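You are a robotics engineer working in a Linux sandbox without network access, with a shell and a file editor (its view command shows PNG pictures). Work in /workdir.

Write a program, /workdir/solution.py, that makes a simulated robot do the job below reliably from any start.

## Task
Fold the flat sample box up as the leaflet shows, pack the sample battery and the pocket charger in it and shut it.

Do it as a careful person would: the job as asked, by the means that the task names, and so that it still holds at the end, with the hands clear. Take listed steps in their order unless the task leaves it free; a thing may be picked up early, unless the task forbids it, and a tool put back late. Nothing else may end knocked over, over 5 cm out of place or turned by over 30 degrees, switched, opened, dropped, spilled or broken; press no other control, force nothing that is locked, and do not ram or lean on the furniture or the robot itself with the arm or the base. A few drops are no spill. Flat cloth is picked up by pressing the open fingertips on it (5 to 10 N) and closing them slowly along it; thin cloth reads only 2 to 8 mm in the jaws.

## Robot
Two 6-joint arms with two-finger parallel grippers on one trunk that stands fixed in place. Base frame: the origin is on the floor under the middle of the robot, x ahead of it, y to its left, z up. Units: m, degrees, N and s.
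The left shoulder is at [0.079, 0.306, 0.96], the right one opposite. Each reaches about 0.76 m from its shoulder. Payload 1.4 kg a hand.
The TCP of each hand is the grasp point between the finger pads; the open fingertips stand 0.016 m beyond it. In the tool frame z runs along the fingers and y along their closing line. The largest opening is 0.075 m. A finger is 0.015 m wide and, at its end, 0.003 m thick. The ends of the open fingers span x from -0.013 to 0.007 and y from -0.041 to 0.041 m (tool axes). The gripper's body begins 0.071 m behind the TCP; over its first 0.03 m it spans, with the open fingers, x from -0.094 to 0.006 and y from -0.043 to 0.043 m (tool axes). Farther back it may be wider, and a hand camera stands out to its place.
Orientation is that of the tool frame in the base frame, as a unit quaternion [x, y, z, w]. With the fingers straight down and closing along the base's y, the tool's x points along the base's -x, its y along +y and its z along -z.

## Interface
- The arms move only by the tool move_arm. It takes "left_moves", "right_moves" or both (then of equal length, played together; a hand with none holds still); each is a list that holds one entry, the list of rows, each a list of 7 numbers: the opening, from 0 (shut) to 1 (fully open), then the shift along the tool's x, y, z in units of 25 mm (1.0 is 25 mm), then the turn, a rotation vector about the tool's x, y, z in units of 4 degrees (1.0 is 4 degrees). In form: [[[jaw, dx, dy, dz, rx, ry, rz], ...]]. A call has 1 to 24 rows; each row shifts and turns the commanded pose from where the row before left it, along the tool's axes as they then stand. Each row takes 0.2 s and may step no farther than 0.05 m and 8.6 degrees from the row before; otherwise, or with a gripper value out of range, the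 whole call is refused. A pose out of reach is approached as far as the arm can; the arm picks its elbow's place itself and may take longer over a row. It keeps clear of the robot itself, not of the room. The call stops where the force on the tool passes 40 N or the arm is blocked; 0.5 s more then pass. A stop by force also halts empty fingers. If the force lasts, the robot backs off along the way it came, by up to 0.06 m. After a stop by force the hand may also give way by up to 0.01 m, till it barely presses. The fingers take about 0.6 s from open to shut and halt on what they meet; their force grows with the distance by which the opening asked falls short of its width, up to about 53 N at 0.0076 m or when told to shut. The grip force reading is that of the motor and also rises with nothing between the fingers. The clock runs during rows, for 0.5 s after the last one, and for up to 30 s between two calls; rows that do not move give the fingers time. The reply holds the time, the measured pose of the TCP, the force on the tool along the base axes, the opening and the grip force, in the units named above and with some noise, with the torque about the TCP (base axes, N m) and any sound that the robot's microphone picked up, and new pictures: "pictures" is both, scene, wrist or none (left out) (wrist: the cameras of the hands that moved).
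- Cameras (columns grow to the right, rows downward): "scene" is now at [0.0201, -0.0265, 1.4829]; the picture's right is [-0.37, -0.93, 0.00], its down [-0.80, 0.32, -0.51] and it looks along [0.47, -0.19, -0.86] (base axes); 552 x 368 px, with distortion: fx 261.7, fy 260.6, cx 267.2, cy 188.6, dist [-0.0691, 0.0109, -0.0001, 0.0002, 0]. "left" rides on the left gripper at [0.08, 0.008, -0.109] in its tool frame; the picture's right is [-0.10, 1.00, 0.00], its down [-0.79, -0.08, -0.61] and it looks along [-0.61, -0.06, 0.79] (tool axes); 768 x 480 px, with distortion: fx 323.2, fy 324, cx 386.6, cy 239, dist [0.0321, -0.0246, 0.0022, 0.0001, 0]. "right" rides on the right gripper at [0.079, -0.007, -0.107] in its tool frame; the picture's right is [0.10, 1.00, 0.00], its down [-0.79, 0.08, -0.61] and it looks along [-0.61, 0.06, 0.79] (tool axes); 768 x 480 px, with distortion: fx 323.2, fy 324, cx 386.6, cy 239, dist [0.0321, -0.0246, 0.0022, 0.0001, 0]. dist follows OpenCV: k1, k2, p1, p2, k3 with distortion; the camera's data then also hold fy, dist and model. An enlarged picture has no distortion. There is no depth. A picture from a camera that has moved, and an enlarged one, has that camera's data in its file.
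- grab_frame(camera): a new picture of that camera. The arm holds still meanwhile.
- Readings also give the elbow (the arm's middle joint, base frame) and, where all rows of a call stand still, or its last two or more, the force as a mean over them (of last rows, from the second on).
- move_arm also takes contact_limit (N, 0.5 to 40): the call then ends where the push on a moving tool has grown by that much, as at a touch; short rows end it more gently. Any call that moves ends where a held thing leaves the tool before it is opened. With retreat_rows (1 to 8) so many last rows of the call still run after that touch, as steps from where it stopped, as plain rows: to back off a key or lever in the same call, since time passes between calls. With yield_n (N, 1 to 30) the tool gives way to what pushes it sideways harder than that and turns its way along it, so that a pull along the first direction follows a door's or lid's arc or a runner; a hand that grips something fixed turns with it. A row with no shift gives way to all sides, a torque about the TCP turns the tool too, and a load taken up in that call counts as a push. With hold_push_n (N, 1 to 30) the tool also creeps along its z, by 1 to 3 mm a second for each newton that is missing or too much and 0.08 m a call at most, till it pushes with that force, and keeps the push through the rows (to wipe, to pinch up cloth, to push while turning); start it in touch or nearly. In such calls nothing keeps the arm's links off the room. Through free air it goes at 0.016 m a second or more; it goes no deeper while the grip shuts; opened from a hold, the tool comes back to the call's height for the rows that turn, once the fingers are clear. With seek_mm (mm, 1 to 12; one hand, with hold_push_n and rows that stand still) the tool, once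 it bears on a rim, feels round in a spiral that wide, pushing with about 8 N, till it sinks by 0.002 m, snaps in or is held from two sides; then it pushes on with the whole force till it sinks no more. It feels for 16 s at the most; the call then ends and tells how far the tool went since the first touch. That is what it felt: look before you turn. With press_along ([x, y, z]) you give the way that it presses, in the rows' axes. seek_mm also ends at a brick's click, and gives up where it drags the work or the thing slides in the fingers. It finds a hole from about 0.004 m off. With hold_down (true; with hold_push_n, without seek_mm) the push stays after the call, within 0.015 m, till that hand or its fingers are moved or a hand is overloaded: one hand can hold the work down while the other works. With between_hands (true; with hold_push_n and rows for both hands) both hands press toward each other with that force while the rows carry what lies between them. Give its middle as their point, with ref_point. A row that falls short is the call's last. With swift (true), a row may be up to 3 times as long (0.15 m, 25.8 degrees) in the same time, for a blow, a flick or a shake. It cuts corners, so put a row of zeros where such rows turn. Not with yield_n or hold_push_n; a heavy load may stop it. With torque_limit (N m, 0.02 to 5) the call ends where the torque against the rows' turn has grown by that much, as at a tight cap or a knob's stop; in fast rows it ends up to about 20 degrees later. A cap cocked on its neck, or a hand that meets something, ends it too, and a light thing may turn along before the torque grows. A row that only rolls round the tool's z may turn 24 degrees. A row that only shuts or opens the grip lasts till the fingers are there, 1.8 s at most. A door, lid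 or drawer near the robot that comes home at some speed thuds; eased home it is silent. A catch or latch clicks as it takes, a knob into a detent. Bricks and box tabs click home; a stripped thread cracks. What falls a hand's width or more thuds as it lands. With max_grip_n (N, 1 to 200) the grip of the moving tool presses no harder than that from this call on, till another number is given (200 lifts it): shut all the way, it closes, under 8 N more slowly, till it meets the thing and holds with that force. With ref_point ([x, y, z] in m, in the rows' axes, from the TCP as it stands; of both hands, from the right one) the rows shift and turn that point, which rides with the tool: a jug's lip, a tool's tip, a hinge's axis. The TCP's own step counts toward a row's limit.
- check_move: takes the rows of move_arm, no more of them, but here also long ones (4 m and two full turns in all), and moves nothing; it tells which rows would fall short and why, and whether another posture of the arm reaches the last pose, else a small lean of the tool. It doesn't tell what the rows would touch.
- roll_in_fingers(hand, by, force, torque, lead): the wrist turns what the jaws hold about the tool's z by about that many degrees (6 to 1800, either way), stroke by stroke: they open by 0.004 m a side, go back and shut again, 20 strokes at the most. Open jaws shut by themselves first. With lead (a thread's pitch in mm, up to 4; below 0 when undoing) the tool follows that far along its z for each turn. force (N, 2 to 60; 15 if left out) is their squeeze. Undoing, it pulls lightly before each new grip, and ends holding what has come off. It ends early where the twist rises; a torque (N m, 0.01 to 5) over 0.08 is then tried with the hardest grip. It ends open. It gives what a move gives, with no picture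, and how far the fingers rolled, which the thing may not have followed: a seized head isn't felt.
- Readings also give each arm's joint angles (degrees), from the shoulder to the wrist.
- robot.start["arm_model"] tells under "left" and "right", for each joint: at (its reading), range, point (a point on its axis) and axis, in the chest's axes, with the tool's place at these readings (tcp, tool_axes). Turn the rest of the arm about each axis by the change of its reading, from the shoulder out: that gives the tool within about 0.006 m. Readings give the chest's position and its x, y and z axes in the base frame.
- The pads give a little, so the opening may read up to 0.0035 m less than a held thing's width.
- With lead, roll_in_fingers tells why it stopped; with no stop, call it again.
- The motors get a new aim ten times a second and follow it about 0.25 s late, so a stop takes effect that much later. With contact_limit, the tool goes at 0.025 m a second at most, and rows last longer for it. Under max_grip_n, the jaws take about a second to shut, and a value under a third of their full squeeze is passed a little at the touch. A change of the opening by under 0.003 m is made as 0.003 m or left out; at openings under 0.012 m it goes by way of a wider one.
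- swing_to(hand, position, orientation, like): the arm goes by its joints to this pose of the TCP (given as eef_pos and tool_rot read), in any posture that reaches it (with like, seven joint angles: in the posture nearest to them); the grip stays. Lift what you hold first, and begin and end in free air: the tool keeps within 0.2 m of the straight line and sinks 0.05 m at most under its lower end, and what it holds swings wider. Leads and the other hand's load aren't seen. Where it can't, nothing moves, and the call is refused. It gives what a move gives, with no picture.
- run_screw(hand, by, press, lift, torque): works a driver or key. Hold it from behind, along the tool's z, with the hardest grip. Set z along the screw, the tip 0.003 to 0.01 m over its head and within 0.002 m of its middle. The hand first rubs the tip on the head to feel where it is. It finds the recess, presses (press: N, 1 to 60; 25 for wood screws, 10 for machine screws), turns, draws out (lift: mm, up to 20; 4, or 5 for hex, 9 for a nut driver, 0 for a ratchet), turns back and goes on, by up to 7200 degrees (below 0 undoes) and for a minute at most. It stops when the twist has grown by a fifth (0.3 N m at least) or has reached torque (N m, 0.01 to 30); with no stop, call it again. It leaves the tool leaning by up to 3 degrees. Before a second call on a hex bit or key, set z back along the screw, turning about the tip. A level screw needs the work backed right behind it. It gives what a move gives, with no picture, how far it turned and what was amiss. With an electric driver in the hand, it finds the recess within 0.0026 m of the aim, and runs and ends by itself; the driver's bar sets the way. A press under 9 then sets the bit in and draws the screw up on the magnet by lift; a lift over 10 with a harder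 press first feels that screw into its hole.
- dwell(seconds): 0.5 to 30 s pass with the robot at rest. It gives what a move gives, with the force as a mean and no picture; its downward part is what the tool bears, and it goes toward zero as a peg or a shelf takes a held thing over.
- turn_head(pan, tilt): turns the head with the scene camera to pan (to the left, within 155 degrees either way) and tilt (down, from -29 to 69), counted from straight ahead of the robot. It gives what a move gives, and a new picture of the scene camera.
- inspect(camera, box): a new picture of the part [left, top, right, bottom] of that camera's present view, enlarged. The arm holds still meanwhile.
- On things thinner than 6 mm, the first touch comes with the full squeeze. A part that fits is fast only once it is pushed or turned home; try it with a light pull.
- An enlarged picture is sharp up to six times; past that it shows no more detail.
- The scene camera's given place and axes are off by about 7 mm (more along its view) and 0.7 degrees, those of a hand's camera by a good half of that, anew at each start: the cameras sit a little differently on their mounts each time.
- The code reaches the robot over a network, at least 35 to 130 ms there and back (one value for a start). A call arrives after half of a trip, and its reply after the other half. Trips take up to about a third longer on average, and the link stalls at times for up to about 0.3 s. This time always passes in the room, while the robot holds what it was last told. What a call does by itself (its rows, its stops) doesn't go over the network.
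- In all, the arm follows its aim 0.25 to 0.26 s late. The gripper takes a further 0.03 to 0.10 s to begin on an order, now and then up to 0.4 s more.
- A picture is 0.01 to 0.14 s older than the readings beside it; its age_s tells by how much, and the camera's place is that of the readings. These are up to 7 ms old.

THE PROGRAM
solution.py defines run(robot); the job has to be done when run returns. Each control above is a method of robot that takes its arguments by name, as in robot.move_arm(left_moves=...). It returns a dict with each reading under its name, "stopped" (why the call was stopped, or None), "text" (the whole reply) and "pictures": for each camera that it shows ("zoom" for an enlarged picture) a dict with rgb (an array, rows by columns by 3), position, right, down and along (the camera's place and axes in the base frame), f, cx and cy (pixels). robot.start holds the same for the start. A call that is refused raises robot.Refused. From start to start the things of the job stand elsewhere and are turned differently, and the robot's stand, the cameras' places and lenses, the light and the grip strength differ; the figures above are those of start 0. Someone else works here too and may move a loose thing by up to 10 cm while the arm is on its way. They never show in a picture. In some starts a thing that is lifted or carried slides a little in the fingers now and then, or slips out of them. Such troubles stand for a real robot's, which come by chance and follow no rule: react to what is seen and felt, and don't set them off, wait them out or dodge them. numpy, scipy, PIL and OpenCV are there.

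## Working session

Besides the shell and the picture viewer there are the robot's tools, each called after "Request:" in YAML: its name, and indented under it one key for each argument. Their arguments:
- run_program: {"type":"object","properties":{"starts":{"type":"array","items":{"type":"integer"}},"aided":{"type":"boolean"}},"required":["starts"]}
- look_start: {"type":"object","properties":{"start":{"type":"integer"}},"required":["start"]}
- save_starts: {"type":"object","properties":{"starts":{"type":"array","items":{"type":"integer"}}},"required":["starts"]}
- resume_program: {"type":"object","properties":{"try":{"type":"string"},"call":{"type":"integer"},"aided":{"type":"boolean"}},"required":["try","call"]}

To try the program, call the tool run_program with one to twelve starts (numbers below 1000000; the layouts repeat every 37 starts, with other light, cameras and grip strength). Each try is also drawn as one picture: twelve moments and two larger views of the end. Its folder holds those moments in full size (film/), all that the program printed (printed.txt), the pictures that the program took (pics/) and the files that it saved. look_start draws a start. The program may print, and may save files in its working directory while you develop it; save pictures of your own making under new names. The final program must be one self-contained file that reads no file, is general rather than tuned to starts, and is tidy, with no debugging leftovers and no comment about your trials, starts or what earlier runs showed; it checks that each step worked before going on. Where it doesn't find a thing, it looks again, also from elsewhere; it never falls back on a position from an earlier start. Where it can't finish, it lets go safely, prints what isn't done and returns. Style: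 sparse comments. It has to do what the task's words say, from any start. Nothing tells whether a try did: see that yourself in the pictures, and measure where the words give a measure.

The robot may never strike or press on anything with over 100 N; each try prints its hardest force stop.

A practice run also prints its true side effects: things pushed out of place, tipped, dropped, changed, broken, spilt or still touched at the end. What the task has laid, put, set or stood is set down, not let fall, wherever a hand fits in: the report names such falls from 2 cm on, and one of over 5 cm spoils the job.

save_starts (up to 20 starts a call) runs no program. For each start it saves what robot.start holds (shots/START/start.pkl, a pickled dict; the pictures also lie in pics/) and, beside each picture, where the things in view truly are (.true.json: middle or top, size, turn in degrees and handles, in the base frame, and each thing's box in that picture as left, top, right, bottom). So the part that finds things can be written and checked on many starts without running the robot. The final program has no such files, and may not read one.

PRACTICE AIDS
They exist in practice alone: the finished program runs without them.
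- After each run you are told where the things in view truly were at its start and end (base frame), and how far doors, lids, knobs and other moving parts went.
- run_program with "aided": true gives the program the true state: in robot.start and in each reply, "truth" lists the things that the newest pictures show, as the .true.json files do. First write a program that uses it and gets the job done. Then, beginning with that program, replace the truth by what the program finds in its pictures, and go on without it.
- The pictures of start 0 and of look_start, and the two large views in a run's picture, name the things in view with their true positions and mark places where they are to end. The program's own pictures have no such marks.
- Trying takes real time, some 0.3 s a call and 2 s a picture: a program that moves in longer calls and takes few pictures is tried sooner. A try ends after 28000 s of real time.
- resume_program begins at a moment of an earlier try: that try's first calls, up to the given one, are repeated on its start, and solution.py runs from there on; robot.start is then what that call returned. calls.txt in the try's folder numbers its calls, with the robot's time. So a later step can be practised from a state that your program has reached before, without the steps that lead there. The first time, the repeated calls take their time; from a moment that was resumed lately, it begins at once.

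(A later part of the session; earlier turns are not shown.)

```bash
cd /workdir; cat src/f_folds.py
```

```text
class Hold:
    """A hand that keeps the box in place, by pressing on its floor or by gripping a side."""

    def __init__(self, cell, arm, panel, point, R, box=None):
        self.cell, self.arm, self.panel, box = cell, arm, panel, box or cell.box
        self.pose = Pose(box.at('floor', *point), box.B @ R, 0)
        self.wide = 0 if panel == 'floor' else 0.5 if box[panel] > 73 else 0.85

    def make_room(self, work, shapes):
        """Varies the pose to keep clear of the other hand's work and of the box in these shapes."""
        if isinstance(self.cell, Rehearsal):
            return
        arm, other, B, start = self.arm, self.cell.other(self.arm), self.cell.box.B, self.pose
        bodies = [other.body(q, jaw, command) for q, command, jaw in self.cell.legs(other, work)]
        bodies = [np.concatenate(balls) for balls in zip(*bodies)]
        names = [name for name in PANELS if name not in ('floor', self.panel)]
        obstacles = np.concatenate([box.cloud(names) for box in shapes] + [self.cell.table.wall])
        seed = arm.solve(start.tip, start.R)[0]

        def varied(x):
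            shift, turn = B[:, :2] @ x[:2] / 100, expm(B @ x[2:] / 8)
            return Pose(start.tip + shift, turn @ start.R, 0, -10 * Z)

        def score(x):
            pose = varied(x)
            q, miss = arm.solve(pose.tip, pose.R, seed)
            command = arm.loaded(q, pose)
            space = room(arm.body(q, 0, command), bodies, obstacles)
            return min(space, 0.015, arm.slack(q, command)) - miss - 0.0004 * x @ x

        freedom = np.eye(5) if self.panel == 'floor' else np.eye(5)[1:3]
        self.pose = varied(climb(score, np.zeros(5), freedom, 2)[0]).but()

    def hover(self):
        if self.panel == 'floor':
            return self.pose.but(0.03 * Z)
        return self.pose.but(0.035 * (Z - 0.5 * self.pose.R[:, 2]), self.wide)

    def pressed(self, press, pull=ZERO):
        return self.pose.but(force=pull - press * Z)

    def land(self, press):
        pose = self.pose
        if self.panel == 'floor':
            way = [pose.but(0.02 * Z), pose.but(0.01 * Z), pose, pose]
        else:
            way = [pose.but(jaw=self.wide), pose.but(jaw=0.2), pose.but(jaw=0.2), pose, pose, pose]
        self.cell.go({self.arm: way + [self.pressed(press / 3), self.pressed(press)]})

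    def leave(self):
        opened = self.pose.but(jaw=self.wide)
        self.cell.go({self.arm: [self.pose, self.pose, opened, opened, self.hover()]})


def side_hold(cell, sx, box=None):
    return Hold(cell, cell.right, part('side', sx), (0.0865 * sx, -0.021, 0.04), tool(90, 43), box)


def floor_hold(cell, x, y, R):
    return Hold(cell, cell.left, 'floor', (x, y, CARD), R)


class Lever:
    """The pad of an open hand's outer finger, which wedges up the free edge of a flat panel."""

    def __init__(self, box, outward, azimuth, rim):
        self.u, self.B, self.azimuth, self.rim = box.B @ outward, box.B, azimuth, rim
        self.along = box.B @ rot(Z, azimuth) @ X

    def pad(self, point, force=ZERO, corner=-1, rock=-2, yaw=9, ramp=6, jaw=1):
        u = self.u
        lean = rot(cross(u, Z), -ramp) @ rot(cross(u, self.along), yaw)
        R = lean @ self.B @ tool(self.azimuth, rock)
        at = vec(0.0075 * corner, jaw * OPENING / 2 * np.sign(u @ R[:, 1]), 0)
        return Pose(point, R, jaw, force, at)

    def under(self, angle, depth, force=ZERO, jaw=1, rock=30):
        point = self.rim(angle) - depth * (Z + 0.15 * self.u) - 0.013 * self.along
        return self.pad(point, force, 1, rock, -6, min(12, 4 + angle / 5), jaw)

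    def wedge(self, push, lift, angles):
        """One corner of the pad lifts the edge by friction, then the other rolls in under it."""
        u, rim = self.u, self.rim
        out, force = rim(0) + 0.008 * u, lift * Z - push * u
        landing = [self.pad(out + 0.03 * Z, rock=10), self.pad(out + 0.012 * Z, rock=2),
                   self.pad(out), self.pad(out, -3 * Z), self.pad(out, -3 * Z),
                   self.pad(rim(0), -3 * u - 2 * Z)]
        return landing + [self.pad(rim(0), -push * u - Z)] * 2, [
            self.pad(rim(angles[0]), force, rock=0), self.pad(rim(angles[1]), force, rock=25),
            self.pad(rim(angles[2]), force, rock=25, yaw=-9)]

    def lift(self, hold, press, push, lift, angles, way, shapes, height):
        """Gets under the edge, which is at that height, and takes it along way: (angle, pose)."""
        cell, arm = hold.cell, hold.cell.other(hold.arm)
        landing, rolling = self.wedge(push, lift, angles)
        if height > TABLE + 0.022:
            start = min(range(90), key=lambda angle: abs(self.rim(angle)[2] - height))
            ready = self.under(start, 0.014).but(0.014 * self.u)
            landing, rolling = [ready.but(0.035 * Z), ready], []
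            way = [(angle, pose) for angle, pose in way if angle > start] or way[-1:]
        way = rolling + [pose for _, pose in way]
        hold.make_room(landing + way, shapes)
        cell.approach({hold.arm: hold.hover(), arm: landing[0]})
        hold.land(press)
        pulls = [hold.pressed(press, self.u * (-0.6 * pose.force @ self.u))
                 for pose in landing + way]
        for pose, pull in zip(landing[1:], pulls[1:]):  # one by one, so that each comes to rest
            cell.go({arm: [pose], hold.arm: [pull]})
        cell.go({arm: way, hold.arm: pulls[len(landing):]}, **GENTLY)


def side_holder(cell, sx):
    if sx > 0:
        return floor_hold(cell, -0.056, -0.002, tool(-48, 30, 45))
    return floor_hold(cell, 0.002, 0.032, tool(-115, 27, -82))


def lift_side(cell, sx):
    box, arm, side, hold = cell.box, cell.right, part('side', sx), side_holder(cell, sx)
    lever = Lever(box, X * sx, 90, lambda a: box.bent(side, a).at(side, 0.1445 * sx, -0.025, -CARD))

    def push(angle, share=1):
        (s, c), u = sincos(angle), lever.u
        if angle < 50:
            force = -6 * u + max(-1, 3.5 - angle / 12) * Z
        else:
            force = 3.2 * (c * Z * 0.5 - s * u)
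        return lever.under(angle, min(0.009, 0.005 + angle / 12e3), force * share,
                           1 if angle < 70 else 0.4, min(35, 22 + angle / 4))

    way = [(angle, push(angle)) for angle in (25, 42, 58, 74, 88, 100, 110, 116)]
    lever.lift(hold, 15, 7, 3, (5, 10, 12), way, [box.bent(side, 116)], lever.rim(box[side])[2])
    cell.wait(3)
    free = push(72, 0)
    cell.go({arm: [push(104, 0), push(88, 0), free, free.but(0.05 * Z)],
             hold.arm: [hold.pressed(12)]})
    hold.leave()


def set_side(cell, sx):
    """Bends a side far past upright, so that it stands nearly upright by itself."""
    box, arm, side, hold = cell.box, cell.right, part('side', sx), side_holder(cell, sx)
    u = box.B[:, 0] * sx

    def push(angle, force=0):
        bent = box.bent(side, angle)
        outward, _, normal = bent.axes(side)
        R = rot(cross(u, Z), -np.interp(angle, (90, 130), (15, 5))) @ box.B @ tool(90, 35)
        return Pose(bent.at(side, 0.1265 * sx, -0.03, -CARD), R, 0,
                    force * (normal - 0.2 * sx * outward * (angle > 100)),
                    vec(0.0075, -0.003 * np.sign(u @ R[:, 1]), 0))

    ready = push(60).but(u * max(0.008, 0.058 * sincos(box[side])[1] - 0.01))
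    way = list(map(push, (70, 90, 105, 120, 130, 140, 148, 152), (3, 3, 3, 4, 5, 6, 6, 6)))
    hold.make_room([ready] + way, [box.bent(side, 138)])
    cell.approach({hold.arm: hold.hover(), arm: ready.but(0.04 * Z)})
    hold.land(12)
    cell.go({arm: [ready] + way, hold.arm: [hold.pressed(12, 2 * u)]}, step=0.012)
    cell.wait(12)
    free = push(70)
    cell.go({arm: [push(angle) for angle in range(140, 65, -15)] + [free, free.but(0.05 * Z)],
             hold.arm: [hold.pressed(12)]}, step=0.015)
    hold.leave()
    cell.box = box.bent(side, 81)


def crease(hold, take, away, bend, ease, shapes):
    """Grips a panel by its faces, bends it well past its goal, lets it set, and eases it back."""
    cell, arm = hold.cell, hold.cell.other(hold.arm)
    leave = ease[-1].but(-0.045 * ease[-1].R[:, 2])
    hold.make_room([take.but(away), take] + bend + [leave], shapes)
    cell.approach({hold.arm: hold.hover(), arm: take.but(away)})
    hold.land(9)
    cell.go({arm: [take] + [bend[0].but(jaw=0.25)] * 2 + [bend[0]] * 4})
    cell.feel_card(arm)
    cell.go({arm: bend}, step=0.015)
    cell.wait(10)
    cell.go({arm: ease + ease[-1:] + [leave]})
    hold.leave()


def eased(grip, goal):
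    steps = ((goal, 0.1), (135, 0.1), (120, 0.2), (105, 0.2), (92, 0.3), (90, 0.4))
    return [grip(angle).but(jaw=jaw) for angle, jaw in steps]


def fold_ear(cell, end, sx):
    box, side, ear = cell.box, part('side', sx), part('front ear' if end < 0 else 'back ear', sx)
    if end > 0:
        hold, upright, lean = side_hold(cell, -sx), 90, 4 if sx > 0 else -14
    elif sx > 0:
        hold, upright, lean = floor_hold(cell, -0.016, 0.049, tool(-74, 42, 21)), 87, 0
    else:
        hold, upright, lean = floor_hold(cell, 0.012, 0.05, tool(-92, 41, -58)), 87, 0

    def grip(angle, wall=upright):
        point = box.bent((side, ear), wall, angle).at(ear, 0.1235 * sx, 0.108 * end)
        up, away, _ = box.bent((side, ear), upright, max(angle, first)).axes(ear) * sx
        return Pose(point, tool_axes(away * end, -up) @ rot(Y, lean), PINCH)

    first = max(box[ear], 25 if end > 0 > sx else 12)
    bend = [grip(angle) for angle in np.linspace(first, 152, 11)]
    ease = eased(grip, 152) + [grip(90, box[side]).but(jaw=0.4)]
    take = grip(box[ear], box[side]).but(jaw=0.5)
    crease(hold, take, -0.035 * take.R[:, 2], bend, ease, [box.bent(ear, 90), box.bent(ear, 150)])


def lift_front(cell):
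    box, arm, hold = cell.box, cell.right, floor_hold(cell, 0, 0.025, tool(-90, 46, -65))

    def rim(angle):
        give = min(11, angle / 2)
        return box.bent(FRONT, angle, give, give).at('inner wall', 0.015, -0.1892, -CARD)

    def push(angle):
        force = sincos(angle + 15)[1] * Z - 2.5 * lever.u
        return lever.under(angle, min(0.014, 0.005 + angle / 5e3), force, 1 if angle < 45 else 0.5)

    lever = Lever(box, -Y, 0, rim)
    way = [(angle, push(angle)) for angle in (15, 25, 35, 50, 65, 78, 84)]
    lever.lift(hold, 12, 4.5, 1.5, (2, 4, 5), way, [box.bent(FRONT, 90, 10, 10)],
               box.at('inner wall', 0, -0.1892)[2])
    cell.wait(5)
    ease = [lever.under(angle, 0.012, jaw=0.5) for angle in (75, 60, 45, 35)]
    cell.go({arm: ease + [ease[-1].but(0.06 * Z)], hold.arm: [hold.pressed(12)]}, step=0.015)
    hold.leave()


def roll_front(cell):
    """Rolls the inner wall in over the ears, and presses its tabs home."""
    box, arm = cell.box, cell.right
    hold = Hold(cell, cell.left, 'far side', (0.086, 0.03, 0.034), tool(-90, 36))
    front, rolled = box['front wall'], box['wall top'] + box['inner wall']
    beside = min(-0.109, -0.094 - 0.058 * sincos(max(box['near side'], 55))[1])

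    def push(wall, roll, force=0, inward=0, span=None, lean=0):
        """One finger on the inner wall; the other a span away, or else beside the near side."""
        roll = max(roll, rolled)
        top, reach = min(90, 0.78 * roll), np.interp(roll, (108, 150), (0.032, 0.04))
        bent = box.bent(FRONT, wall, top, roll - top)
        point = bent.at('inner wall', beside + 0.063, -0.1316 - reach, -0.003)
        if span is None:
            here = box.local(point)
            outside = vec(beside, here[1] - 0.005, max(0.045, here[2] - 0.04))
            span = here - outside - inward * (vec(-0.085, -0.041, 0.045) - outside)
        y, width = unit(span), np.linalg.norm(span)
        down = unit(y * y[2] - Z)
        force = bent.axes('inner wall')[2] * force + box.B[:, 0] * inward
        return Pose(point, box.B @ tool_axes(cross(y, down), down) @ rot(Y, -lean),
                    min(1, width / OPENING), force, vec(0.005 * y[0], width / 2, 0))

    def at_wall(x, z, jaw=0, rock=0, press=0):
        R = box.B @ rot(X, rock) @ tool(0, 15)
        return Pose(box.at('floor', x, -0.062, z), R, jaw, -press * Z)

    def pinch(jaw=0, rock=0, press=0):
        return at_wall(-0.046, 0.02, jaw, rock, press)

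    def press(x, force):
        return [at_wall(x, z, 0, 0, share * force) for z, share in (
            (0.08, 0), (0.08, 0), (0.068, 0), (0.06, 0), (0.06, 0.25), (0.06, 0.6), (0.06, 0.6),
            (0.06, 1), (0.06, 1), (0.06, 1), (0.06, 0), (0.08, 0))]

    ready = push(front - 5, 0)
    lead = [ready.but(-0.03 * box.bent(FRONT[0], front - 5).axes('inner wall')[2]), ready,
            push(max(front, 65), 10, 1.5)]
    capture = [push(90, *stage) for stage in ((15, 3), (26, 4), (37, 4.3), (48, 4.5), (58, 4.5))]
    # The hand's other finger brings the near side upright before the wall wraps its ear.
    capture += [push(90, 60, 4.5, inward) for inward in (0.5, 1, 1)]
    capture += [push(90, *stage, 1) for stage in ((70, 5), (82, 5.5), (95, 5.5), (108, 5.5))]
    swing = [push(90, 108, 5.5, 0, vec(*span) / 1e3, lean) for *span, lean in (
        (62, 16, 6, 0), (68, 28, -12, 0), (48, 56, -12, 8), (0, 75, 0, 15))]
    roll = [push(90, angle, 5, 0, width * Y, 15)
            for angle, width in ((128, 0.075), (150, 0.068), (165, 0.045))]
    # Rocking the pinch lifts the tabs over the floor; rocking it back sinks them in their slots.
    seat = [pinch(0, 10)] * 8 + [pinch(0, -17, 8)] * 4 + [pinch(0.4, -17, 8)] * 3
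    seat += [at_wall(-0.046, 0.03, 0.4), at_wall(-0.046, 0.08, 0.4)]
    if front > 78 and front + rolled > 245:
        lead, capture, swing, roll = [at_wall(-0.046, 0.08, 0.6)], [], [], [pinch(0.6)]
    hold.make_room(lead + capture + swing + roll + seat[::3] + press(-0.02, 20)[::4],
                   [box.bent(FRONT, 90, 50, 15)])
    cell.approach({hold.arm: hold.hover(), arm: lead[0]})
    hold.land(9)
    cell.go({arm: lead, hold.arm: [hold.pressed(11, -2.5 * box.B[:, 1])]}, **GENTLY)
    if capture:
        extra = cell.track({arm: capture}, 3, box.B[:, 0])[arm] * Z / 2
        cell.go({arm: [pose.but(force=pose.force + extra) for pose in swing]}, **GENTLY)
        cell.expect(arm, swing[-1])
        cell.wait(5)
    cell.go({arm: roll + [pinch()] * 8, hold.arm: [hold.pressed(9)]}, **GENTLY)
    cell.feel_card(arm)
    cell.expect(arm, pinch())
    cell.go({arm: seat}, **GENTLY)
    for x, force in ((-0.02, 20), (-0.045, 22), (-0.01, 26)):
        if cell.clicks < 2:
            cell.go({arm: press(x, force)}, step=0.012)
    hold.leave()


def lift_lid(cell):
    """Raises the flap's edge far enough for a finger to pass under it."""
    box, arm, hold = cell.box, cell.left, side_hold(cell, -1)

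    def rim(angle):
        give = min(0.6 * angle, 22)
        return box.bent(BACK, angle, give, give / 3).at('flap', 0.015, 0.2978, -CARD)

    def push(angle):
        force = sincos(angle + 15)[1] * Z - 2 * lever.u
        return lever.under(angle, min(0.014, 0.005 + angle / 3e3), force)

    lever = Lever(box, Y, 0, rim)
    way = [(angle, push(angle)) for angle in (11, 19, 27, 34)]
    lever.lift(hold, 10, 4.5, 1.5, (1.5, 3.1, 3.8), way, [box], box.at('flap', 0, 0.2978)[2])
    cell.wait(8)
    ease = [lever.under(angle, 0.012).but(0.01 * lever.u) for angle in (27, 19, 8)]
    ease.append(ease[-1].but(0.02 * lever.u + 0.05 * Z))
    cell.go({arm: ease, hold.arm: [hold.pressed(10)]}, step=0.015)
    hold.leave()


def flap_grip(box, rock, pitch=0):
    point = box.at('flap', 0, 0.272)
    point[2] = max(point[2], TABLE + 0.022)
    angle = max(box['flap'], pitch - box['back wall'] - box['lid'])
    across, outward, _ = box.bent('flap', angle).axes('flap')
    return Pose(point, tool_axes(-across, -outward) @ rot(Y, -rock), PINCH)


def fold_back(cell):
    box = cell.box

    def grip(back, lid):
        return flap_grip(box.bent(BACK, back, lid, 0), 20, 30)

    take = flap_grip(box, 20, 30).but(jaw=0.55)
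    way = [grip(back, lid) for back, lid in ((20, 14), (35, 10), (50, 8), (65, 6), (80, 5), (91, 4))
           if back > box['back wall']]
    bend = [take.but(jaw=PINCH)] + [pose.but(force=-1.5 * pose.R[:, 2]) for pose in way]
    ease = [grip(back, 5) for back in (78, 66, 54)] + [grip(50, 5).but(jaw=0.5)]
    crease(side_hold(cell, -1), take, 0.04 * box.axes('flap')[1], bend, ease, [box])


def fold_wing(cell, sx):
    box, wing = cell.box, part('wing', sx)
    first, goal, lean = max(box[wing], 12 if sx > 0 else 25), 154, 9

    def grip(angle, rise=1):
        raised = box.bent('back wall', box['back wall'] + rise * max(0, 50 - box['back wall']))
        outward, along, normal = raised.bent(wing, max(angle, first)).axes(wing)
        R = rot(cross(outward * sx, -along), lean) @ tool_axes(-outward * sx, -along)
        return Pose(raised.bent(wing, angle).at(wing, 0.118 * sx, 0.208), R, PINCH)

    take = grip(box[wing], 0).but(jaw=0.6)
    bend = [grip(angle, min(1, (angle - first) / 40)) for angle in np.linspace(first, goal, 10)]
    cell.pressed.discard(wing)
    crease(side_hold(cell, -1), take, 0.045 * box.axes(wing)[1], bend, eased(grip, goal), [box])
    cell.pressed.add(wing)
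    cell.box = box.bent(wing, 89)


def fold_flap(cell):
    box = cell.box

    def grip(angle):
        back = min(box['back wall'], 134 - box['lid'] - angle)
        return flap_grip(box.bent(('back wall', 'flap'), back, angle), 30)

    take = grip(box['flap']).but(jaw=0.6)
    bend = [grip(angle) for angle in np.linspace(box['flap'], 106, 9)]
    ease = [grip(90), grip(75), grip(62), grip(62).but(jaw=0.5)]
    crease(side_hold(cell, -1), take, 0.04 * box.axes('flap')[1], bend, ease, [box])


def tuck_flap(cell):
    """The left hand swings the lid over and backs the box up; the right one tucks the flap in."""
    box, left, right = cell.box, cell.left, cell.right
    B, ahead = box.B, box.B[:, 1]
    back, lid, flap = (box[name] for name in BACK)

    def swing(back, lid, forward=0, down=0, jaw=1):
        """One finger on the lid; the other comes to lie behind the back wall."""
        point = box.bent(BACK, back, lid).at('lid', 0, 0.1744, -0.003)
        tilt = min(75, 178 - back - np.degrees(np.arcsin(sincos(lid)[0] * 0.05 / 0.078)))
        return Pose(point, B @ rot(X, -tilt) @ tool(0, 5), jaw, -forward * ahead - down * Z,
                    -(0.0015 + jaw * OPENING / 2) * Y)

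    def backstop(force=0):
        return Pose(box.at('floor', 0, 0.069, 0.036), B @ rot(X, -75) @ tool(0, 5), 1,
                    -force * ahead, vec(0, 0.039, 0))

    def steady(force=0):
        return Pose(box.at('floor', 0, -0.07, 0.04), B @ rot(X, 62) @ tool(0, 15), 0, ahead * force)

    def corner(lid, flap, force=0, down=0):
        """One finger on the lid and one on the flap."""
        bent = box.bent(BACK, 90, lid, flap)
        point = bent.at('flap', 0, 0.2805, -0.002)
        span = bent.at('lid', 0, 0.222, -0.003) - point
        width, y = np.linalg.norm(span), unit(span)
        z = unit(y * y[2] - Z)
        return Pose(point, tool_axes(cross(y, z), z) @ rot(Y, -15), width / OPENING,
                    bent.axes('flap')[2] * force - down * Z, vec(0.004, -width / 2, 0))

    def both(pairs):
        return dict(zip((left, right), map(list, zip(*pairs))))

    touch, bent = swing(back, lid, jaw=0), min(max(lid + 10, 34), 50)
    cell.approach({left: touch.but(0.065 * ahead), right: steady().but(-0.025 * ahead)})
    cell.go(both([(touch, steady()), (swing(max(back, 50), lid + 3, 1, -0.5, 0), steady(0.5)),
                  (swing(max(back, 68), bent - 3, 1.8), steady(1)),
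                  (swing(88, bent, 2.5, 0.5), steady(1.5))]), **GENTLY)
    extra = cell.track(both([(swing(90, angle, 2.5, down), steady(2))
                             for angle, down in ((46, 2.5), (54, 3.5), (54, 3.5), (54, 3.5))]))
    cell.wait(4)
    above = corner(54, flap).but(0.04 * Z)
    cell.go({left: [swing(90, 54, 0.5, 3.8 - extra[left][2])],
             right: [steady(), steady().but(-0.05 * ahead), above.but(-0.09 * ahead, 0), above,
                     corner(54, flap)]})
    cell.go(both([(backstop(0.5), corner(55, flap, 0, 1.2))]))
    cell.track(both([(backstop(0.5 + 0.8 * push[2]), corner(*push, 1)) for push in (
        (56, 82, 1.8), (58, 100, 3.2), (59, 112, 3.8), (60, 113, 3.8), (65, 113, 3.8),
        (72, 111, 3.8))]))
    cell.go(both([(backstop(0.5 + push[2]), corner(*push)) for push in (
        (73, 95, 1, 3), (73, 65, 0, 3.5), (78, 45, 0, 4), (83, 35, 0, 4))]), turn=5)
    cell.go({left: [backstop(), backstop().but(0.03 * Z + 0.05 * ahead)]})
    cell.wait(8)
    cell.go({right: [corner(83, 35), corner(83, 35).but(0.05 * Z)]})


def press_lid(cell):
    """One finger presses on the lid; the other meets the wall's top, which stops it level."""
    level = Pose(cell.box.at('floor', 0, -0.051, 0.0595), cell.box.B @ tool(0, 15), 0.3)
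    cell.approach({cell.right: level.but(0.06 * Z)})
    way = [level.but(0.012 * Z), level] + [level.but(force=-press * Z) for press in (5, 12, 12)]
    cell.go({cell.right: way}, step=0.012)
    cell.wait(8)
    cell.pressed.add('lid')
    cell.go({cell.right: [level, level.but(0.05 * Z)]}, step=0.012)
```

```bash
cd /workdir; cat src/g_job.py; sed -n 35,60p runs/097_start419/log.txt | cut -c1-1400
```

```text
def reaching(arm, point):
    """Tool orientations for pressing on that point, the most natural first."""
    x, y = point[:2] - arm.point[0, :2]
    return [tool(np.degrees(np.arctan2(y, x)) + turn, tilt, roll) for tilt in (12, 22, 30, 36, 43)
            for turn, roll in ((0, 0), (-40, 0), (40, 0), (0, 90), (0, -90))]


class Drag:
    """Closed fingertips that press on the first point of a path and draw it along."""

    def __init__(self, cell, press, choices, height=0.04):
        """Takes for each arm the first of its paths that leaves it room."""
        self.paths, self.down, self.up, obstacles = {}, -press * Z, height * Z, cell.obstacles()

        def space(ways):
            first = ways[arm][0]
            body = arm.balls(arm.solve(first.tip, first.R)[0], 0)[SOLID]
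            raised = obstacles[obstacles[:, 2] > TABLE + 0.025]
            ways = {hand: [way[0].but(self.up)] + way for hand, way in ways.items()}
            return min(leeway(cell, ways), gap(body, raised) + 0.005)

        for arm, paths in choices.items():
            options = [{**self.paths, arm: [Pose(point, R, 0, self.down) for point in path]}
                       for path in paths for R in reaching(arm, path[0])]
            self.paths = roomy(options, space)

    def hover(self):
        return {arm: path[0].but(self.up) for arm, path in self.paths.items()}

    def draw(self, cell):
        down, landings, ways = self.down, {}, {}
        for arm, path in self.paths.items():
            first = path[0].but()
            landings[arm] = [first.but(0.015 * Z), first.but(0.005 * Z), first,
                             first.but(force=down / 2), first.but(force=down)]
            moves = [(b, b.tip - a.tip) for a, b in zip(path, path[1:])]
            way = [pose.but(force=down - 0.45 * down[2] * move / (np.linalg.norm(move) + 0.001))
                   for pose, move in moves]
            ways[arm] = way + way[-1:] * 2
        cell.go(landings, step=0.012)
        cell.go(ways, step=0.012)
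        cell.arrive({arm: way[-1] for arm, way in ways.items()})
        ends = {arm: Pose(*arm.real()) for arm in ways}
        cell.go({arm: [end.but(force=down), end, end, end.but(0.04 * Z)]
                 for arm, end in ends.items()})


def between(box, place, count=7):
    return [box.moved(x) for x in np.linspace(box.place, place, count)]


def slide_item(cell, item, goal):
    def drag_from(top, height):
        return Drag(cell, 5.5, {arm: [np.linspace(top, vec(*goal, top[2]), 3)]}, height)

    if hemmed(cell, item):
        raise Hitch(f'the lid is in the way of the {item.name}')
    arm = hand_for(cell, item)
    cell.travel(drag_from(item.top(), 0.09).hover())
    seen = cell.spot(item, arm, 0.16) or item  # the box may hide it from the hand's camera
    if not item.near(seen, 0.045):
        raise Hitch(f'the {item.name} has moved')
    drag = drag_from((2 * seen.top() + item.top()) / 3, 0.04)
    cell.travel(drag.hover())
    drag.draw(cell)
    item.place = vec(*goal, item.place[2])
    cell.park()
    cell.find(item)


def hemmed(cell, item):
    """Whether the item lies so close by the raised lid that the box has to make way for it."""
    lid = cell.box.cloud(BACK + WINGS)
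    close = distances(lid, item.cloud()) < 0.03
    return (lid[close, 2] > TABLE + 0.03).any() and not in_box(cell, item)


def free_spot(cell, item, cloud):
    """The nearest spot with a clear way to it that is in easy reach and away from the cloud."""
    spots, things = cell.table.spots, cell.obstacles(but=item)
    ways = distances(np.linspace(item.place[:2], spots, 12), things)
    reach = np.linalg.norm(spots - (0.06, 0.3 * np.sign(item.place[1])), axis=1)
    faults = [np.minimum(ways[0], 0.09) - ways.min(0), np.abs(reach - 0.35) - 0.1,
              0.105 - distances(spots, np.r_[cloud, things])]
    cost = np.linalg.norm(spots - item.place[:2], axis=1) + (60, 5, 20) @ np.maximum(faults, 0)
    best = [spots[k] for k in cost.argsort()[:240:4] if cost[k] < cost.min() + 0.3]
    graspable = (spot for spot in best if grasp(cell, item.moved(vec(*spot, item.place[2]))))
    return next(graspable, best[0])


def upright(box):
    return box['near side'] > 70


def move_box(cell, place):
    steps = between(cell.box, place)
    if upright(cell.box):
        holds = roomy(([side_hold(cell, sx, box) for box in steps] for sx in (-1, 1)),
                      lambda holds: leeway(cell, {cell.right: [hold.pose for hold in holds]}), 0)
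        cell.approach({cell.right: holds[0].hover()})
        holds[0].land(1)
        cell.go({cell.right: [hold.pressed(1) for hold in holds + holds[-1:]]}, step=0.012, turn=4)
        cell.arrive({cell.right: holds[-1].pressed(1)})
        holds[-1].pose = Pose(*cell.right.real(), 0)
        holds[-1].leave()
    else:
        def paths(*ys):
            return [[box.at('floor', x, y, CARD) for box in steps[::2]]
                    for y in ys for x in (0, 0.05, -0.05)]

        drag = Drag(cell, 8, {cell.left: paths(0.22, 0.19, 0.15, 0.1),
                              cell.right: paths(-0.16, -0.1, -0.05)})
        cell.approach(drag.hover())
        drag.draw(cell)
    cell.box = steps[-1]
    cell.park()
    cell.see()


def work_place(cell, action, afresh=False):
    """The place for the box that leaves the action room enough, with the least upheaval."""
    home = vec(0.4, -0.048, 0)

    def try_hold(rehearsal):
        if upright(cell.box):
            rehearsal.go({cell.right: [side_hold(rehearsal, -1).pressed(1)]})

    def score(place):
        least = min(Rehearsal(cell, place, trial).least for trial in (action, try_hold))
        upheaval = np.abs(place - cell.box.place) + 2 * np.abs(place - home)
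        turned = min(abs(place[2] - cell.box.place[2]), 12)
        return min(least, 0.014) - upheaval @ (0.01, 0.01, 3e-5) + afresh * 5e-4 * turned

    starts = [home + off for off in itertools.product((-0.03, 0.03), (-0.08, 0), (-65, -20, 0, 20))]
    starts = sorted(starts + [cell.box.place], key=score)[-2:]
    found = [climb(score, start, np.diag([0.02, 0.03, 10]), 3) for start in starts]
    return max(found, key=lambda result: result[1])[0]


def try_apart(rehearsal, item):
    rehearsal.rooms.append(distances(item.cloud(), rehearsal.box.cloud()).min() - 0.035)


def arrange(cell, action, afresh):
    """Brings the box to where there is room for the action, and clears the items out of the way."""
    def rehearse(rehearsal):
        action(rehearsal)
        for item in stuck:
            try_apart(rehearsal, item)

    if cell.box['back wall'] > 60:  # the lid is in the way of the grip that moves the box
        return
    for tolerance in (0.005, 0.007, 0.01, 0.015, 1):
        loose = [item for item in cell.items if not item.packed]
        for item in loose:
            cell.find(item)
        stuck = [item for item in loose if hemmed(cell, item)]
        trial = Rehearsal(cell, cell.box.place, rehearse)
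        if afresh or trial.least < 0.01 - tolerance and tolerance < 1:
            better = Rehearsal(cell, work_place(cell, rehearse, afresh), rehearse)
            if afresh or better.least > trial.least + tolerance - 0.002:
                trial, afresh = better, False
        place = trial.box.place
        swept = np.concatenate(trial.swept + [box.cloud() for box in between(cell.box, place, 4)])
        for item in [item for item in loose if item not in stuck] * 3:
            if distances(item.cloud(), swept).min() < 0.035 and not in_box(cell, item):
                slide_item(cell, item, free_spot(cell, item, swept))
        if (place == cell.box.place).all():
            return
        move_box(cell, place)


def in_box(cell, item):
    return (np.abs(cell.box.local(item.top())[:2]) < (0.087, 0.065)).all()


def seated(cell, item):
    """Whether the item lies in the box, clear of where the wings and the flap will go."""
    corners = cell.box.local(item.cloud()[:, :3])[:, :2]
    return (np.abs(corners - (0, 0.006)) < (0.078, 0.06)).all()


def hand_for(cell, item):
    return cell.left if item.place[1] > 0 else cell.right


def grasp(cell, item, margin=0.006):
    """A grasp across the item that is in reach and clear of the rest, or None."""
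    arm, inside, options = hand_for(cell, item), in_box(cell, item), []
    other, obstacles = cell.other(arm), cell.obstacles(but=item)
    jaw = (item.size[1] + 0.012) / OPENING if inside else 1
    for azimuth in wrap(item.place[2] + vec(0, 180)):
        pose = Pose(vec(*item.place[:2], TABLE + 0.004 + 2 * CARD * inside), tool(azimuth), jaw)
        body = arm.body(arm.solve(pose.tip, pose.R)[0], jaw)
        space = room(body, other.body(other.aim, other.jaw), obstacles)
        if (space > (0.003 if inside else 0.01)
                and leeway(cell, {arm: [pose.but(0.05 * Z), pose]}) > margin):
            options.append((abs(azimuth + 30 * arm.side), pose))
    return min(options, key=lambda option: option[0])[1] if options else None


def carry_way(cell, item):
    """The room and the poses of a way low round the open lid and over a wall, to the berth."""
    def way(lead, spots):
        points = [(*spot, 0.035) for spot in spots] + [(*spot, 0.078) for spot in spots[1:]]
        points += [(item.berth, 0.004, z) for z in (0.078, 0.016, 0.0055)]
        poses = [Pose(box.at('floor', *point), R, 0) for point in points]
        inboard = min(pose.tip[0] for pose in poses[1:]) - cell.table.edge - 0.035
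        return min(leeway(cell, {arm: poses}), inboard, 0.02 + 0.2 * lead), poses

    box, arm = cell.box, hand_for(cell, item)
    R = tool(wrap(box.place[2] + 90 + 45 * arm.side, 180) - 45 * arm.side)
    if in_box(cell, item):
        return way(0, [])
    x, y, _ = box.local(item.top())
    routes = [(sx * x, [(sx * max(sx * x, 0.15), y), (sx * 0.15, 0.004)]) for sx in (1, -1)]
    routes.append((-y, [(x, min(y, -0.135)), (item.berth, -0.135)]))
    return roomy((way(*route) for route in sorted(routes)[:0:-1]), lambda option: option[0])


def try_carry(rehearsal, item):
    space, way = carry_way(rehearsal, item)
    rehearsal.go({hand_for(rehearsal, item): way})
    rehearsal.rooms.append(space)
    try_apart(rehearsal, item)


def carry_in(cell, item):
    arm, pose, way = hand_for(cell, item), grasp(cell, item, 0), carry_way(cell, item)[1]
    above = (0.07 if in_box(cell, item) else 0.035) * Z
    cell.travel({arm: pose.but(above + 0.015 * Z)})
    seen = cell.spot(item, arm, 0.16)
    if seen and seen.on_edge():
        return topple(cell, seen, arm)
    if seen is None or not (pose := grasp(cell, seen, 0)) or hand_for(cell, seen) is not arm:
        raise Hitch(f'the {item.name} has moved')
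    if not item.near(seen, 0.02):
        item.place = seen.place
        return carry_in(cell, item)

    def check_grip():
        if abs(arm.width - item.size[1] + 0.001) > 0.006:
            raise Hitch(f'the {item.name} is not in the hand')

    cell.go({arm: [pose.but(above), pose.but(0.02 * Z), pose, pose]})
    cell.go({arm: [pose.but(jaw=0)] * 7}, max_grip_n=25)
    check_grip()
    item.place, item.lifted = None, True
    cell.go({arm: [pose.but(above, 0)]})
    cell.travel({arm: way[0]})
    cell.go({arm: way[:-1]}, step=0.03)
    check_grip()
    cell.go({arm: [way[-1]] + [way[-1].but(force=-2 * Z)] * 2})
    opened = way[-1].but(jaw=(item.size[1] + 0.008) / OPENING)
    cell.go({arm: [opened] * 3 + [opened.but(0.08 * Z)]}, max_grip_n=200)
    item.place, item.fallen = item.in_berth(cell.box).place, False


def topple(cell, item, arm):
    """Lays an item that has come to stand on its edge flat again, toward the open side."""
    top, across = item.top(), rot(Z, item.place[2]) @ Y
    if (across @ (cell.box.at('floor', 0, 0) - top) > 0) != in_box(cell, item):
        across = -across
    behind = max(0.003, min(distances(top, cell.box.cloud(WALLS)) - 0.014, 0.022))
    path = top - 0.011 * Z + np.outer((-behind, 0.015, 0.04), across)
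    drag = Drag(cell, 1, {arm: [path]})
    cell.travel(drag.hover())
    drag.draw(cell)


def nudge(cell, item):
    """Draws an item that has come to lie against a wall of the box to its berth."""
    hold = side_hold(cell, 1 if cell.box.local(item.top())[0] < 0 else -1)
    path = np.linspace(item.top(), item.in_berth(cell.box).top(), 3) + 2 * CARD * Z
    drag = Drag(cell, 5.5, {cell.left: [path]})
    cell.approach({cell.right: hold.hover(), **drag.hover()})
    hold.land(3)
    drag.draw(cell)
    hold.leave()


def pack(cell, item):
    if item.on_edge():
        return topple(cell, item, hand_for(cell, item))
    if grasp(cell, item):
        carry_in(cell, item)
    elif in_box(cell, item):
        nudge(cell, item)
    else:
        return slide_item(cell, item, free_spot(cell, item, cell.box.cloud()))
    cell.park()
    cell.see()
    for thing in cell.items:
        if thing.packed:
            thing.place, thing.packed = thing.in_berth(cell.box).place, False
        cell.find(thing)
        thing.packed = seated(cell, thing) and not (thing.fallen and grasp(cell, thing))


def try_tuck(rehearsal):
    """The box stays where it is shut, so it should stand wholly on the table there."""
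    tuck_flap(rehearsal)
    rehearsal.rooms.append(rehearsal.box.place[0] - rehearsal.table.edge - 0.082)


Step = collections.namedtuple('Step', 'name done action trial creases')


def plan(cell):
    """The leaflet's steps in stages; a stage is over once its last step is done."""
    def step(name, done, action, creases, **arguments):
        action = functools.partial(action, **arguments)
        return Step(name, done, action, action, creases)

    def fold(name, angle, action, creases=None, **arguments):
        return step(f'the {name}', lambda: cell.box[name] > angle, action, creases or (name,),
                    **arguments)

    def wing(sx):
        name = part('wing', sx)
        return step(f'the {name}', lambda: name in cell.pressed and cell.box[name] > 80,
                    fold_wing, (name,), sx=sx)

    def calibration(count, trial):
        return Step('the calibration', lambda: min(arm.sightings for arm in cell.arms) >= count,
                    lambda _: cell.calibrate(count), trial, ())

    def packing(item):
        def trial(rehearsal):
            if grasp(cell, item) and not in_box(cell, item):
                try_carry(rehearsal, item)

        return Step(f'packing the {item.name}', lambda: item.packed, lambda _: pack(cell, item),
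                    trial, ())

    def front_lifted():
        return cell.box.at('inner wall', 0, -0.1892)[2] > TABLE + 0.06 or cell.box['wall top'] > 45

    def lid_lifted():
        return cell.box.at('flap', 0, 0.2978)[2] > TABLE + 0.016

    def tucked():
        return cell.box['back wall'] > 78 and cell.box['lid'] > 68

    def shut():
        level = cell.box['back wall'] + cell.box['lid'] > 176
        return 'lid' in cell.pressed and tucked() and level

    sides = [fold(part('side', sx), angle, action, sx=sx) for sx in (1, -1)
             for angle, action in ((42, lift_side), (72, set_side))]
    return [
        [calibration(2, None), calibration(5, sides[0].action)],
        sides,
        [*(fold(part('front ear', sx), 76, fold_ear, end=-1, sx=sx) for sx in (1, -1)),
         step('the front wall', front_lifted, lift_front, FRONT),
         step('the inner wall', lambda: cell.clicks >= 2, roll_front, FRONT)],
        [fold(part('back ear', sx), 76, fold_ear, end=1, sx=sx) for sx in (1, -1)],
        [step('lifting the lid', lid_lifted, lift_lid, BACK[:2]),
         fold('back wall', 22, fold_back, BACK[:2])],
        [wing(1), wing(-1), fold('flap', 48, fold_flap), *map(packing, cell.items),
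         Step('tucking the flap in', tucked, tuck_flap, try_tuck, BACK),
         step('shutting the lid', shut, press_lid, BACK)]]


def attempt(cell, action):
    """Runs the action and parks the arms; after a hitch it lets go first."""
    for _ in range(3):
        try:
            action()
            return cell.park()
        except (Hitch, ArithmeticError, LookupError, ValueError, cv2.error) as hitch:
            print('Hitch:', hitch)
            cell.let_go()
            action = cell.reset_commands


def work(cell):
    """Takes the first step of each stage that is not done; gives the steps that are left."""
    stages = plan(cell)
    while stages:
        tries = collections.Counter()
        while not stages[0][-1].done():
            undone = [step for step in stages[0] if not step.done()]
            step = undone[0]
            tries[step.action] += 1
            if tries[step.action] > 8:
                return list(dict.fromkeys(step.name for step in sum(stages[1:], undone)))

            def act():
                if step.trial:
                    arrange(cell, step.trial, afresh=tries[step.action] in (3, 5, 7))
                step.action(cell)

            attempt(cell, act)
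            attempt(cell, lambda: cell.see(step.creases))
        stages.pop(0)
    return []


def run(robot):
    cell = Cell(robot)
    attempt(cell, cell.reset_commands)
    for _ in range(3):
        if cell.table is None:
            attempt(cell, cell.survey)
    undone = work(cell) if cell.table else ['all of the job']
    print(f'Not done: {", ".join(undone)}.' if undone else 'The box is folded, packed and shut.')
[183 369s] see box 0.411 -0.038 30 err(-7,-10,0.0) S+~82 S-~82 1s
[183 369s] ===== the far front ear
[185 369s] move_box [ 0.395 -0.048 -2.5  ]
[194 397s] see box 0.403 -0.036 -2 err(-6,-11,-0.3) S+~82 S-~82 1s
[208 442s] see box 0.403 -0.039 -4 err(-6,-10,0.4) S+~80 S-~82 FE+~89 2s
[208 442s] ===== the near front ear
[222 485s] see box 0.403 -0.040 -3 err(-6,-10,-0.1) S+~80 S-~82 FE+~89 FE-=90(est 85) 1s
[222 485s] ===== the front wall
[243 529s] see box 0.403 -0.040 -3 err(-5,-11,0.1) S+~80 S-~81 FE+~89 FE-=90(est 85) fr=50 top=1 in=1 4s
[243 529s] ===== the inner wall
[245 529s] move_box [ 0.4   -0.048 20.   ]
[252 561s] see box 0.407 -0.034 20 err(-6,-11,0.4) S+~80 S-~81 FE+~89 FE-=90(est 85) fr~47 top=1 in=1 1s
[277 608s] heard click, click
[277 608s] STOPPED stopped in row 20 (right hand): the force on the tool passed its limit at 86 N (the readings are from after the stop); the commanded pose is now the measured one | t: 608.1 left_eef_pos: [0.4806, 0.0253, 0.7883] left_tool_rot: [0.531, 0.762, -0.214, 0.303] left_contact_force: [-0.5, 0.0, 1.2] left_torque: [-0.11, 0.01, -0.14] left_grip_width: 0.002 left_finger_force: 60.5 left_joint angles: [26.6, 42.4, 0.0, 99.2, 3.8, 61.7, -34.1] left_elbow: [0.2368, 0.2109,
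[277 608s] HITCH ('stopped in row 20 (right hand): the force on the tool passed its limit at 86 N (the readings are from after the stop); the commanded pose is now the measured one',) go:354 < roll_front:1547 < act:2087 < attempt:2064
[288 626s] see box 0.411 -0.031 20 err(-6,-10,-0.2) S+~90 S-~90 FE+~90 FE-=90 fr~90 top~81 in~98 1s
[288 626s] ===== the far back ear
[302 670s] see box 0.413 -0.029 20 err(-7,-11,-0.2) S+~90 S-~90 FE+~90 FE-=90 fr~90 top~81 in~98 BE+~94 1s
[302 670s] ===== the near back ear
[304 670s] move_box [ 0.4   -0.048  0.   ]
[312 693s] see box 0.407 -0.037 -1 err(-7,-11,0.2) S+~90 S-~90 FE+~90 FE-=90 fr~90 top=84 in~98 BE+~94 1s
[326 738s] see box 0.407 -0.036 -1 err(-5,-11,0.2) S+~90 S-~90 FE+~90 FE-=90 fr~90 top=84 in~98 BE+~94 BE-~92 1s
[326 738s] ===== lifting the lid
[347 785s] see box 0.408 -0.036 -1 err(-6,-11,-0.9) S+~90 S-~90 FE+~90 FE-=90 fr~90 top=84 in~98 BE+~94 BE-~92 lid=14 2s
[347 785s] ===== the back wall
[361 829s] see box 0.408 -0.036 -2 err(-6,-11,0.1) S+~90 S-~90 FE+~90 FE-=90 fr~90 top=84 in~98 BE+~94 BE-~92 bk~38 lid=19 2s
```

```bash
cd /workdir; sed -n 1540,1552p solution.py; grep -n "STOPPED" runs/097_start419/log.txt | cut -c1-2500; cat dev/lg; cat dev/hook.py | head -150; sed -n 265,292p runs/097_start419/calls.txt | cut -c1-250
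```

```text
        extra = cell.track({arm: capture}, 3, box.B[:, 0])[arm] * Z / 2
        cell.go({arm: [pose.but(force=pose.force + extra) for pose in swing]}, **GENTLY)
        cell.expect(arm, swing[-1])
        cell.wait(5)
    cell.go({arm: roll + [pinch()] * 8, hold.arm: [hold.pressed(9)]}, **GENTLY)
    cell.feel_card(arm)
    cell.expect(arm, pinch())
    cell.go({arm: seat}, **GENTLY)
    for x, force in ((-0.02, 20), (-0.045, 22), (-0.01, 26)):
        if cell.clicks < 2:
            cell.go({arm: press(x, force)}, step=0.012)
    hold.leave()

48:[277 608s] STOPPED stopped in row 20 (right hand): the force on the tool passed its limit at 86 N (the readings are from after the stop); the commanded pose is now the measured one | t: 608.1 left_eef_pos: [0.4806, 0.0253, 0.7883] left_tool_rot: [0.531, 0.762, -0.214, 0.303] left_contact_force: [-0.5, 0.0, 1.2] left_torque: [-0.11, 0.01, -0.14] left_grip_width: 0.002 left_finger_force: 60.5 left_joint angles: [26.6, 42.4, 0.0, 99.2, 3.8, 61.7, -34.1] left_elbow: [0.2368, 0.2109,
#!/bin/bash
# compact log: dev/lg 049_start2 [from call] [to call]
awk -v a=${2:-0} -v b=${3:-99999} '{n=substr($1,2)+0; if ($1 !~ /^\[/ || (n>=a && n<=b)) print}' /workdir/runs/$1/log.txt | sed -E 's/S\+[=~](89|90|91) S-[=~](88|89|90|91) FE\+[=~](89|90) FE-[=~](89|90) fr[=~]9[01] top[=~][0-9]+(\(est 81\))? in[=~][0-9]+(\(est 98\))?/TRAY/; s/ [0-9]+s$//; s/ \(the readings are from.*//; s/BE\+[=~](8[6-9]|9[0-5]) BE-[=~](8[6-9]|9[0-5])/BE/' | awk '/=====/{printf "\n%s", $0; next} /\] see/{sub(/^\[[^]]*\] see box/," >"); printf "%s", $0; next} {printf "\n   %s", $0}' | cut -c1-${W:-220}; echo
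import pickle, glob, time, traceback, os
np.set_printoptions(precision=3, suppress=True, linewidth=200)
class Dev:
    spent = collections.Counter(); n = 0; t = 0; truth = {}; states = {}; looks = []; trace = False; stop = None; shots = False; cams = (); out = open('log.txt', 'w')
def log(*a):
    print(f'[{Dev.n} {Dev.t:.0f}s]', *a, file=Dev.out, flush=True)
def true_box(cell):
    t = Dev.truth.get('flat sample box')
    if not t: return None
    m = cell.arms[0].flip[1]; far, near = ('right', 'left') if m > 0 else ('left', 'right')
    ang = {k: np.nan for k in PANELS if k != 'floor'}
    for n, v in Dev.truth.items():
        k = n[16:].replace('lid wing', 'wing').replace('lid flap', 'flap').replace(far, 'far').replace(near, 'near')
        if n.startswith('flat sample box') and k in PANELS and 'now' in v: ang[k] = v['now']
    return Box((t['centre'][0], t['centre'][1] * m, t['yaw'] if m > 0 else wrap(180 - t['yaw'])), ang)
def short(n): return ''.join(w[0] for w in n.split()) if ' ' in n else n
ORDER = [part('side', 1), part('side', -1), part('front ear', 1), part('front ear', -1), *FRONT, part('back ear', 1), part('back ear', -1), *BACK, part('wing', 1), part('wing', -1)]
SH = dict(zip(ORDER, 'S+ S- FE+ FE- fr top in BE+ BE- bk lid flap W+ W-'.split()))
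def tell(cell, est=True):
    t, b = true_box(cell), cell.box
    if t is None: return f'est {b.place} ' + ' '.join(f'{SH[k]}{b[k]:.0f}' for k in ORDER if abs(b[k]) > 1.5)
    d = b.place - t.place; tilt = Dev.truth['flat sample box'].get('tilt')
    return (f'box {t.place[0]:.3f} {t.place[1]:.3f} {t.place[2]:.0f} err({d[0]*1e3:.0f},{d[1]*1e3:.0f},{wrap(d[2]):.1f})' + (f' TILT{tilt}' if tilt else '') + ' '
        + ' '.join(f'{SH[k]}~{b[k]:.0f}' if np.isnan(t[k]) else f'{SH[k]}={t[k]:.0f}' + (f'(est {b[k]:.0f})' if est and abs(b[k] - t[k]) > 4 else '') for k in ORDER if abs(t[k]) > 1.5 or abs(b[k]) * est > 1.5))
def patch(owner, name):
    def deco(f):
        old = owner[name] if isinstance(owner, dict) else getattr(owner, name)
        new = lambda *a, **k: f(old, *a, **k)
        owner.__setitem__(name, new) if isinstance(owner, dict) else setattr(owner, name, new)
    return deco
@patch(Rig, 'call')
def _(old, s, control, **k):
    Dev.n += 1
    t0 = time.time(); r = old(s, control, **k); Dev.spent[control] += time.time() - t0; Dev.t = r.get('t', Dev.t)
    if r.get('pictures') or control == 'start':
        for t in r.get('truth', []): Dev.truth[t['name']] = t
    if control == 'move_arm':
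        for n in [n for n in Dev.truth if n.startswith('flat sample box ')]: del Dev.truth[n]
    if r.get('heard'): log('heard', r['heard'])
    if r.get('stopped'): log('STOPPED', r['stopped'], '|', r['text'][:300].replace('\n', ' '))
    return r
@patch(Rig, 'go')
def _(old, s, ways, **k):
    import sys
    who = sys._getframe(2).f_code.co_name; who = sys._getframe(3).f_code.co_name if who == 'track' else who
    if Dev.trace and who not in ('travel', 'let_go') and (Dev.trace is True or who in Dev.trace):
        n = max(map(len, ways.values())); each = Dev.shots
        for i in range(0, n, each or n):
            old(s, {a: (w + w[-1:] * n)[:n][i:i + (each or n)] for a, w in ways.items()}, **k)
            s.head_picture(*s.around_box())
            for a in Dev.cams: s.call('grab_frame', camera=getattr(s, a).name)
            t = true_box(s) or s.box; txt = ''
            for a, w in ways.items():
                p = w[min(len(w), i + (each or n)) - 1]; tip, R = a.real()
                txt += f" {'L' if a is s.left else 'R'}{((tip + R @ p.at - t.at('floor', 0, 0)) @ t.B * 1e3).round().astype(int)}d{((tip + R @ p.at - p.tip - p.R @ p.at) @ t.B * 1e3).round().astype(int)}F{(a.felt(p.at) @ t.B).round().astype(int)}w{a.width*1e3:.1f}"
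            log('   ', who, min(n, i + (each or n)), txt, '|', tell(s, False))
    else: old(s, ways, **k)
@patch(Cell, 'see')
def _(old, s, *groups):
    t0 = time.time(); before = s.box
    try: old(s, *groups)
    finally: log('see', tell(s), f'{time.time()-t0:.0f}s')
@patch(TopView, 'fit')
def _(old, s, box, loose, group):
    b = old(s, box, loose, group); a = s.agreement(b, s.card)
    if a < 0.88: log('agreement %.2f' % a)
    t = true_box(Dev.cell)
    pickle.dump(dict(picture=Dev.picture.__dict__, low=s.low, high=s.grid[-1, -1], before=(box.place, box.angles), loose=loose, groups=[group] if group else [], after=(b.place, b.angles), truth=t and (t.place, t.angles)), open(f'look{Dev.n:04d}.pkl', 'wb'))
    return b
@patch(TopView, '__init__')
def _(old, s, picture, *a):
    Dev.picture = picture; old(s, picture, *a)
@patch(Cell, 'find')
def _(old, s, item):
    old(s, item); t = Dev.truth.get({'battery': 'sample battery', 'charger': 'pocket charger'}[item.name]); m = s.arms[0].flip[1]
    e = t and (item.place - (t['centre'][0], t['centre'][1] * m, (t['yaw'] + 90) * m))
    if t is None or Dev.truth.get('last' + item.name) != t['centre'] or abs(e[:2]).max() > 0.02:
        log('find', item.name, item.place, 'EDGE' * int(item.on_edge()) + 'F' * item.fallen, t and f"err({e[0]*1e3:.0f},{e[1]*1e3:.0f},{wrap(e[2], 180):.0f}) z{t['centre'][2]} tilt{t['tilt']}")
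    if t: Dev.truth['last' + item.name] = t['centre']
@patch(Arm, 'learn')
def _(old, s, tip, R, noise):
    p, S = s.real(); n = s.sightings; old(s, tip, R, noise)
    log('learn', s.name, ((tip - p) * 1e3).round(1), np.degrees(logm(R @ S.T)).round(1), 'mount', (np.median(s.mounts or [ZERO], 0) * 1e3).round(1), len(s.mounts), '' if s.sightings > n else 'REJECTED')
@patch(Hitch, '__init__')
def _(old, s, *a):
    log('HITCH', a, ' < '.join(f'{f.name}:{f.lineno}' for f in traceback.extract_stack()[-3:-10:-1] if f.name not in ('<lambda>', '_')))
@patch(globals(), 'attempt')
def _(old, cell, action):
    Dev.cell = cell
    if cell.table is not None and getattr(action, '__name__', '') == 'act':
        keep = {k: v for k, v in vars(cell).items() if k not in ('robot', 'overview', 'pan')}
        Dev.states[Dev.n] = plain(keep); pickle.dump(Dev.states, open('states.pkl', 'wb'))
        step = next(c.cell_contents for c in action.__closure__ if isinstance(c.cell_contents, Step))
        log('=====', step.name)
        if Dev.stop and Dev.stop(step): raise Finished
    old(cell, action)
class Finished(Exception): pass
def plain(v):
    import io
    class P(pickle.Pickler):
        def persistent_id(s, o): return o.__name__ if isinstance(o, type) and o.__name__ in globals() and globals()[o.__name__] is o else None
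        def reducer_override(s, o):
            if type(o).__name__ in ('Arm', 'Box', 'Item', 'Table'): return object.__new__, (type(o),), dict(vars(o))
            return NotImplemented
    f = io.BytesIO(); P(f).dump(v); return f.getvalue()
def unplain(b):
    import io
    class U(pickle.Unpickler):
        def persistent_load(s, n): return globals()[n]
    return U(io.BytesIO(b)).load()
for _n in ('slide_item', 'move_box', 'nudge', 'carry_in', 'topple'):
    @patch(globals(), _n)
    def _(old, cell, *a, _n=_n):
        log(_n, *[getattr(x, 'name', x) for x in a]); old(cell, *a)
def revive(robot, number, call):
    cell = Cell.__new__(Cell); cell.robot = robot; cell.pan = cell.overview = None
    vars(cell).update(unplain(pickle.load(open(glob.glob(f'/workdir/runs/{number:03d}_*/states.pkl' if isinstance(number, int) else f'/workdir/runs/{number}/states.pkl')[0], 'rb'))[call]))
    cell.pressed = cell.pressed if isinstance(cell.pressed, set) else {w for w in WINGS if cell.box[w] > 80}; Dev.n = call; Dev.cell = cell
    return cell
RESUME = None
real_run = run
def run(robot):
    t0 = time.time()
    try:
        if RESUME:
            cell = revive(robot, *RESUME)
            for i in cell.items: vars(i).setdefault('packed', False); vars(i).setdefault('lifted', i.packed or i.place is None); vars(i).setdefault('fallen', False)
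            if cell.box['far wing'] > 45: globals()['plan'] = lambda c, p=plan: p(c)[5:]
            print(work(cell))
        else: real_run(robot)
    except Finished: pass
    except Exception: log(traceback.format_exc()); print(traceback.format_exc()[-600:])
    log('END', f'{time.time()-t0:.0f}s real', {k: round(v) for k, v in Dev.spent.items()}); print('END', tell(Dev.cell), Dev.n, 'calls')
265 581.4 s move_arm
266 582.4 s move_arm
267 583.4 s move_arm
268 584.4 s move_arm
269 585.4 s move_arm
270 586.5 s move_arm
271 587.7 s move_arm
272 588.5 s move_arm
273 589.4 s move_arm
274 594.2 s move_arm
275 599.8 s dwell
276 603.4 s move_arm
277 608.1 s move_arm
278 610.3 s move_arm
279 611.4 s move_arm
280 612.4 s move_arm
281 614.0 s move_arm
282 615.2 s move_arm
283 616.2 s move_arm
284 617.0 s swing_to
285 617.8 s swing_to
286 621.4 s move_arm
287 625.7 s move_arm
288 625.8 s inspect
289 626.1 s inspect
290 626.2 s inspect
291 630.2 s move_arm
292 634.3 s move_arm
```

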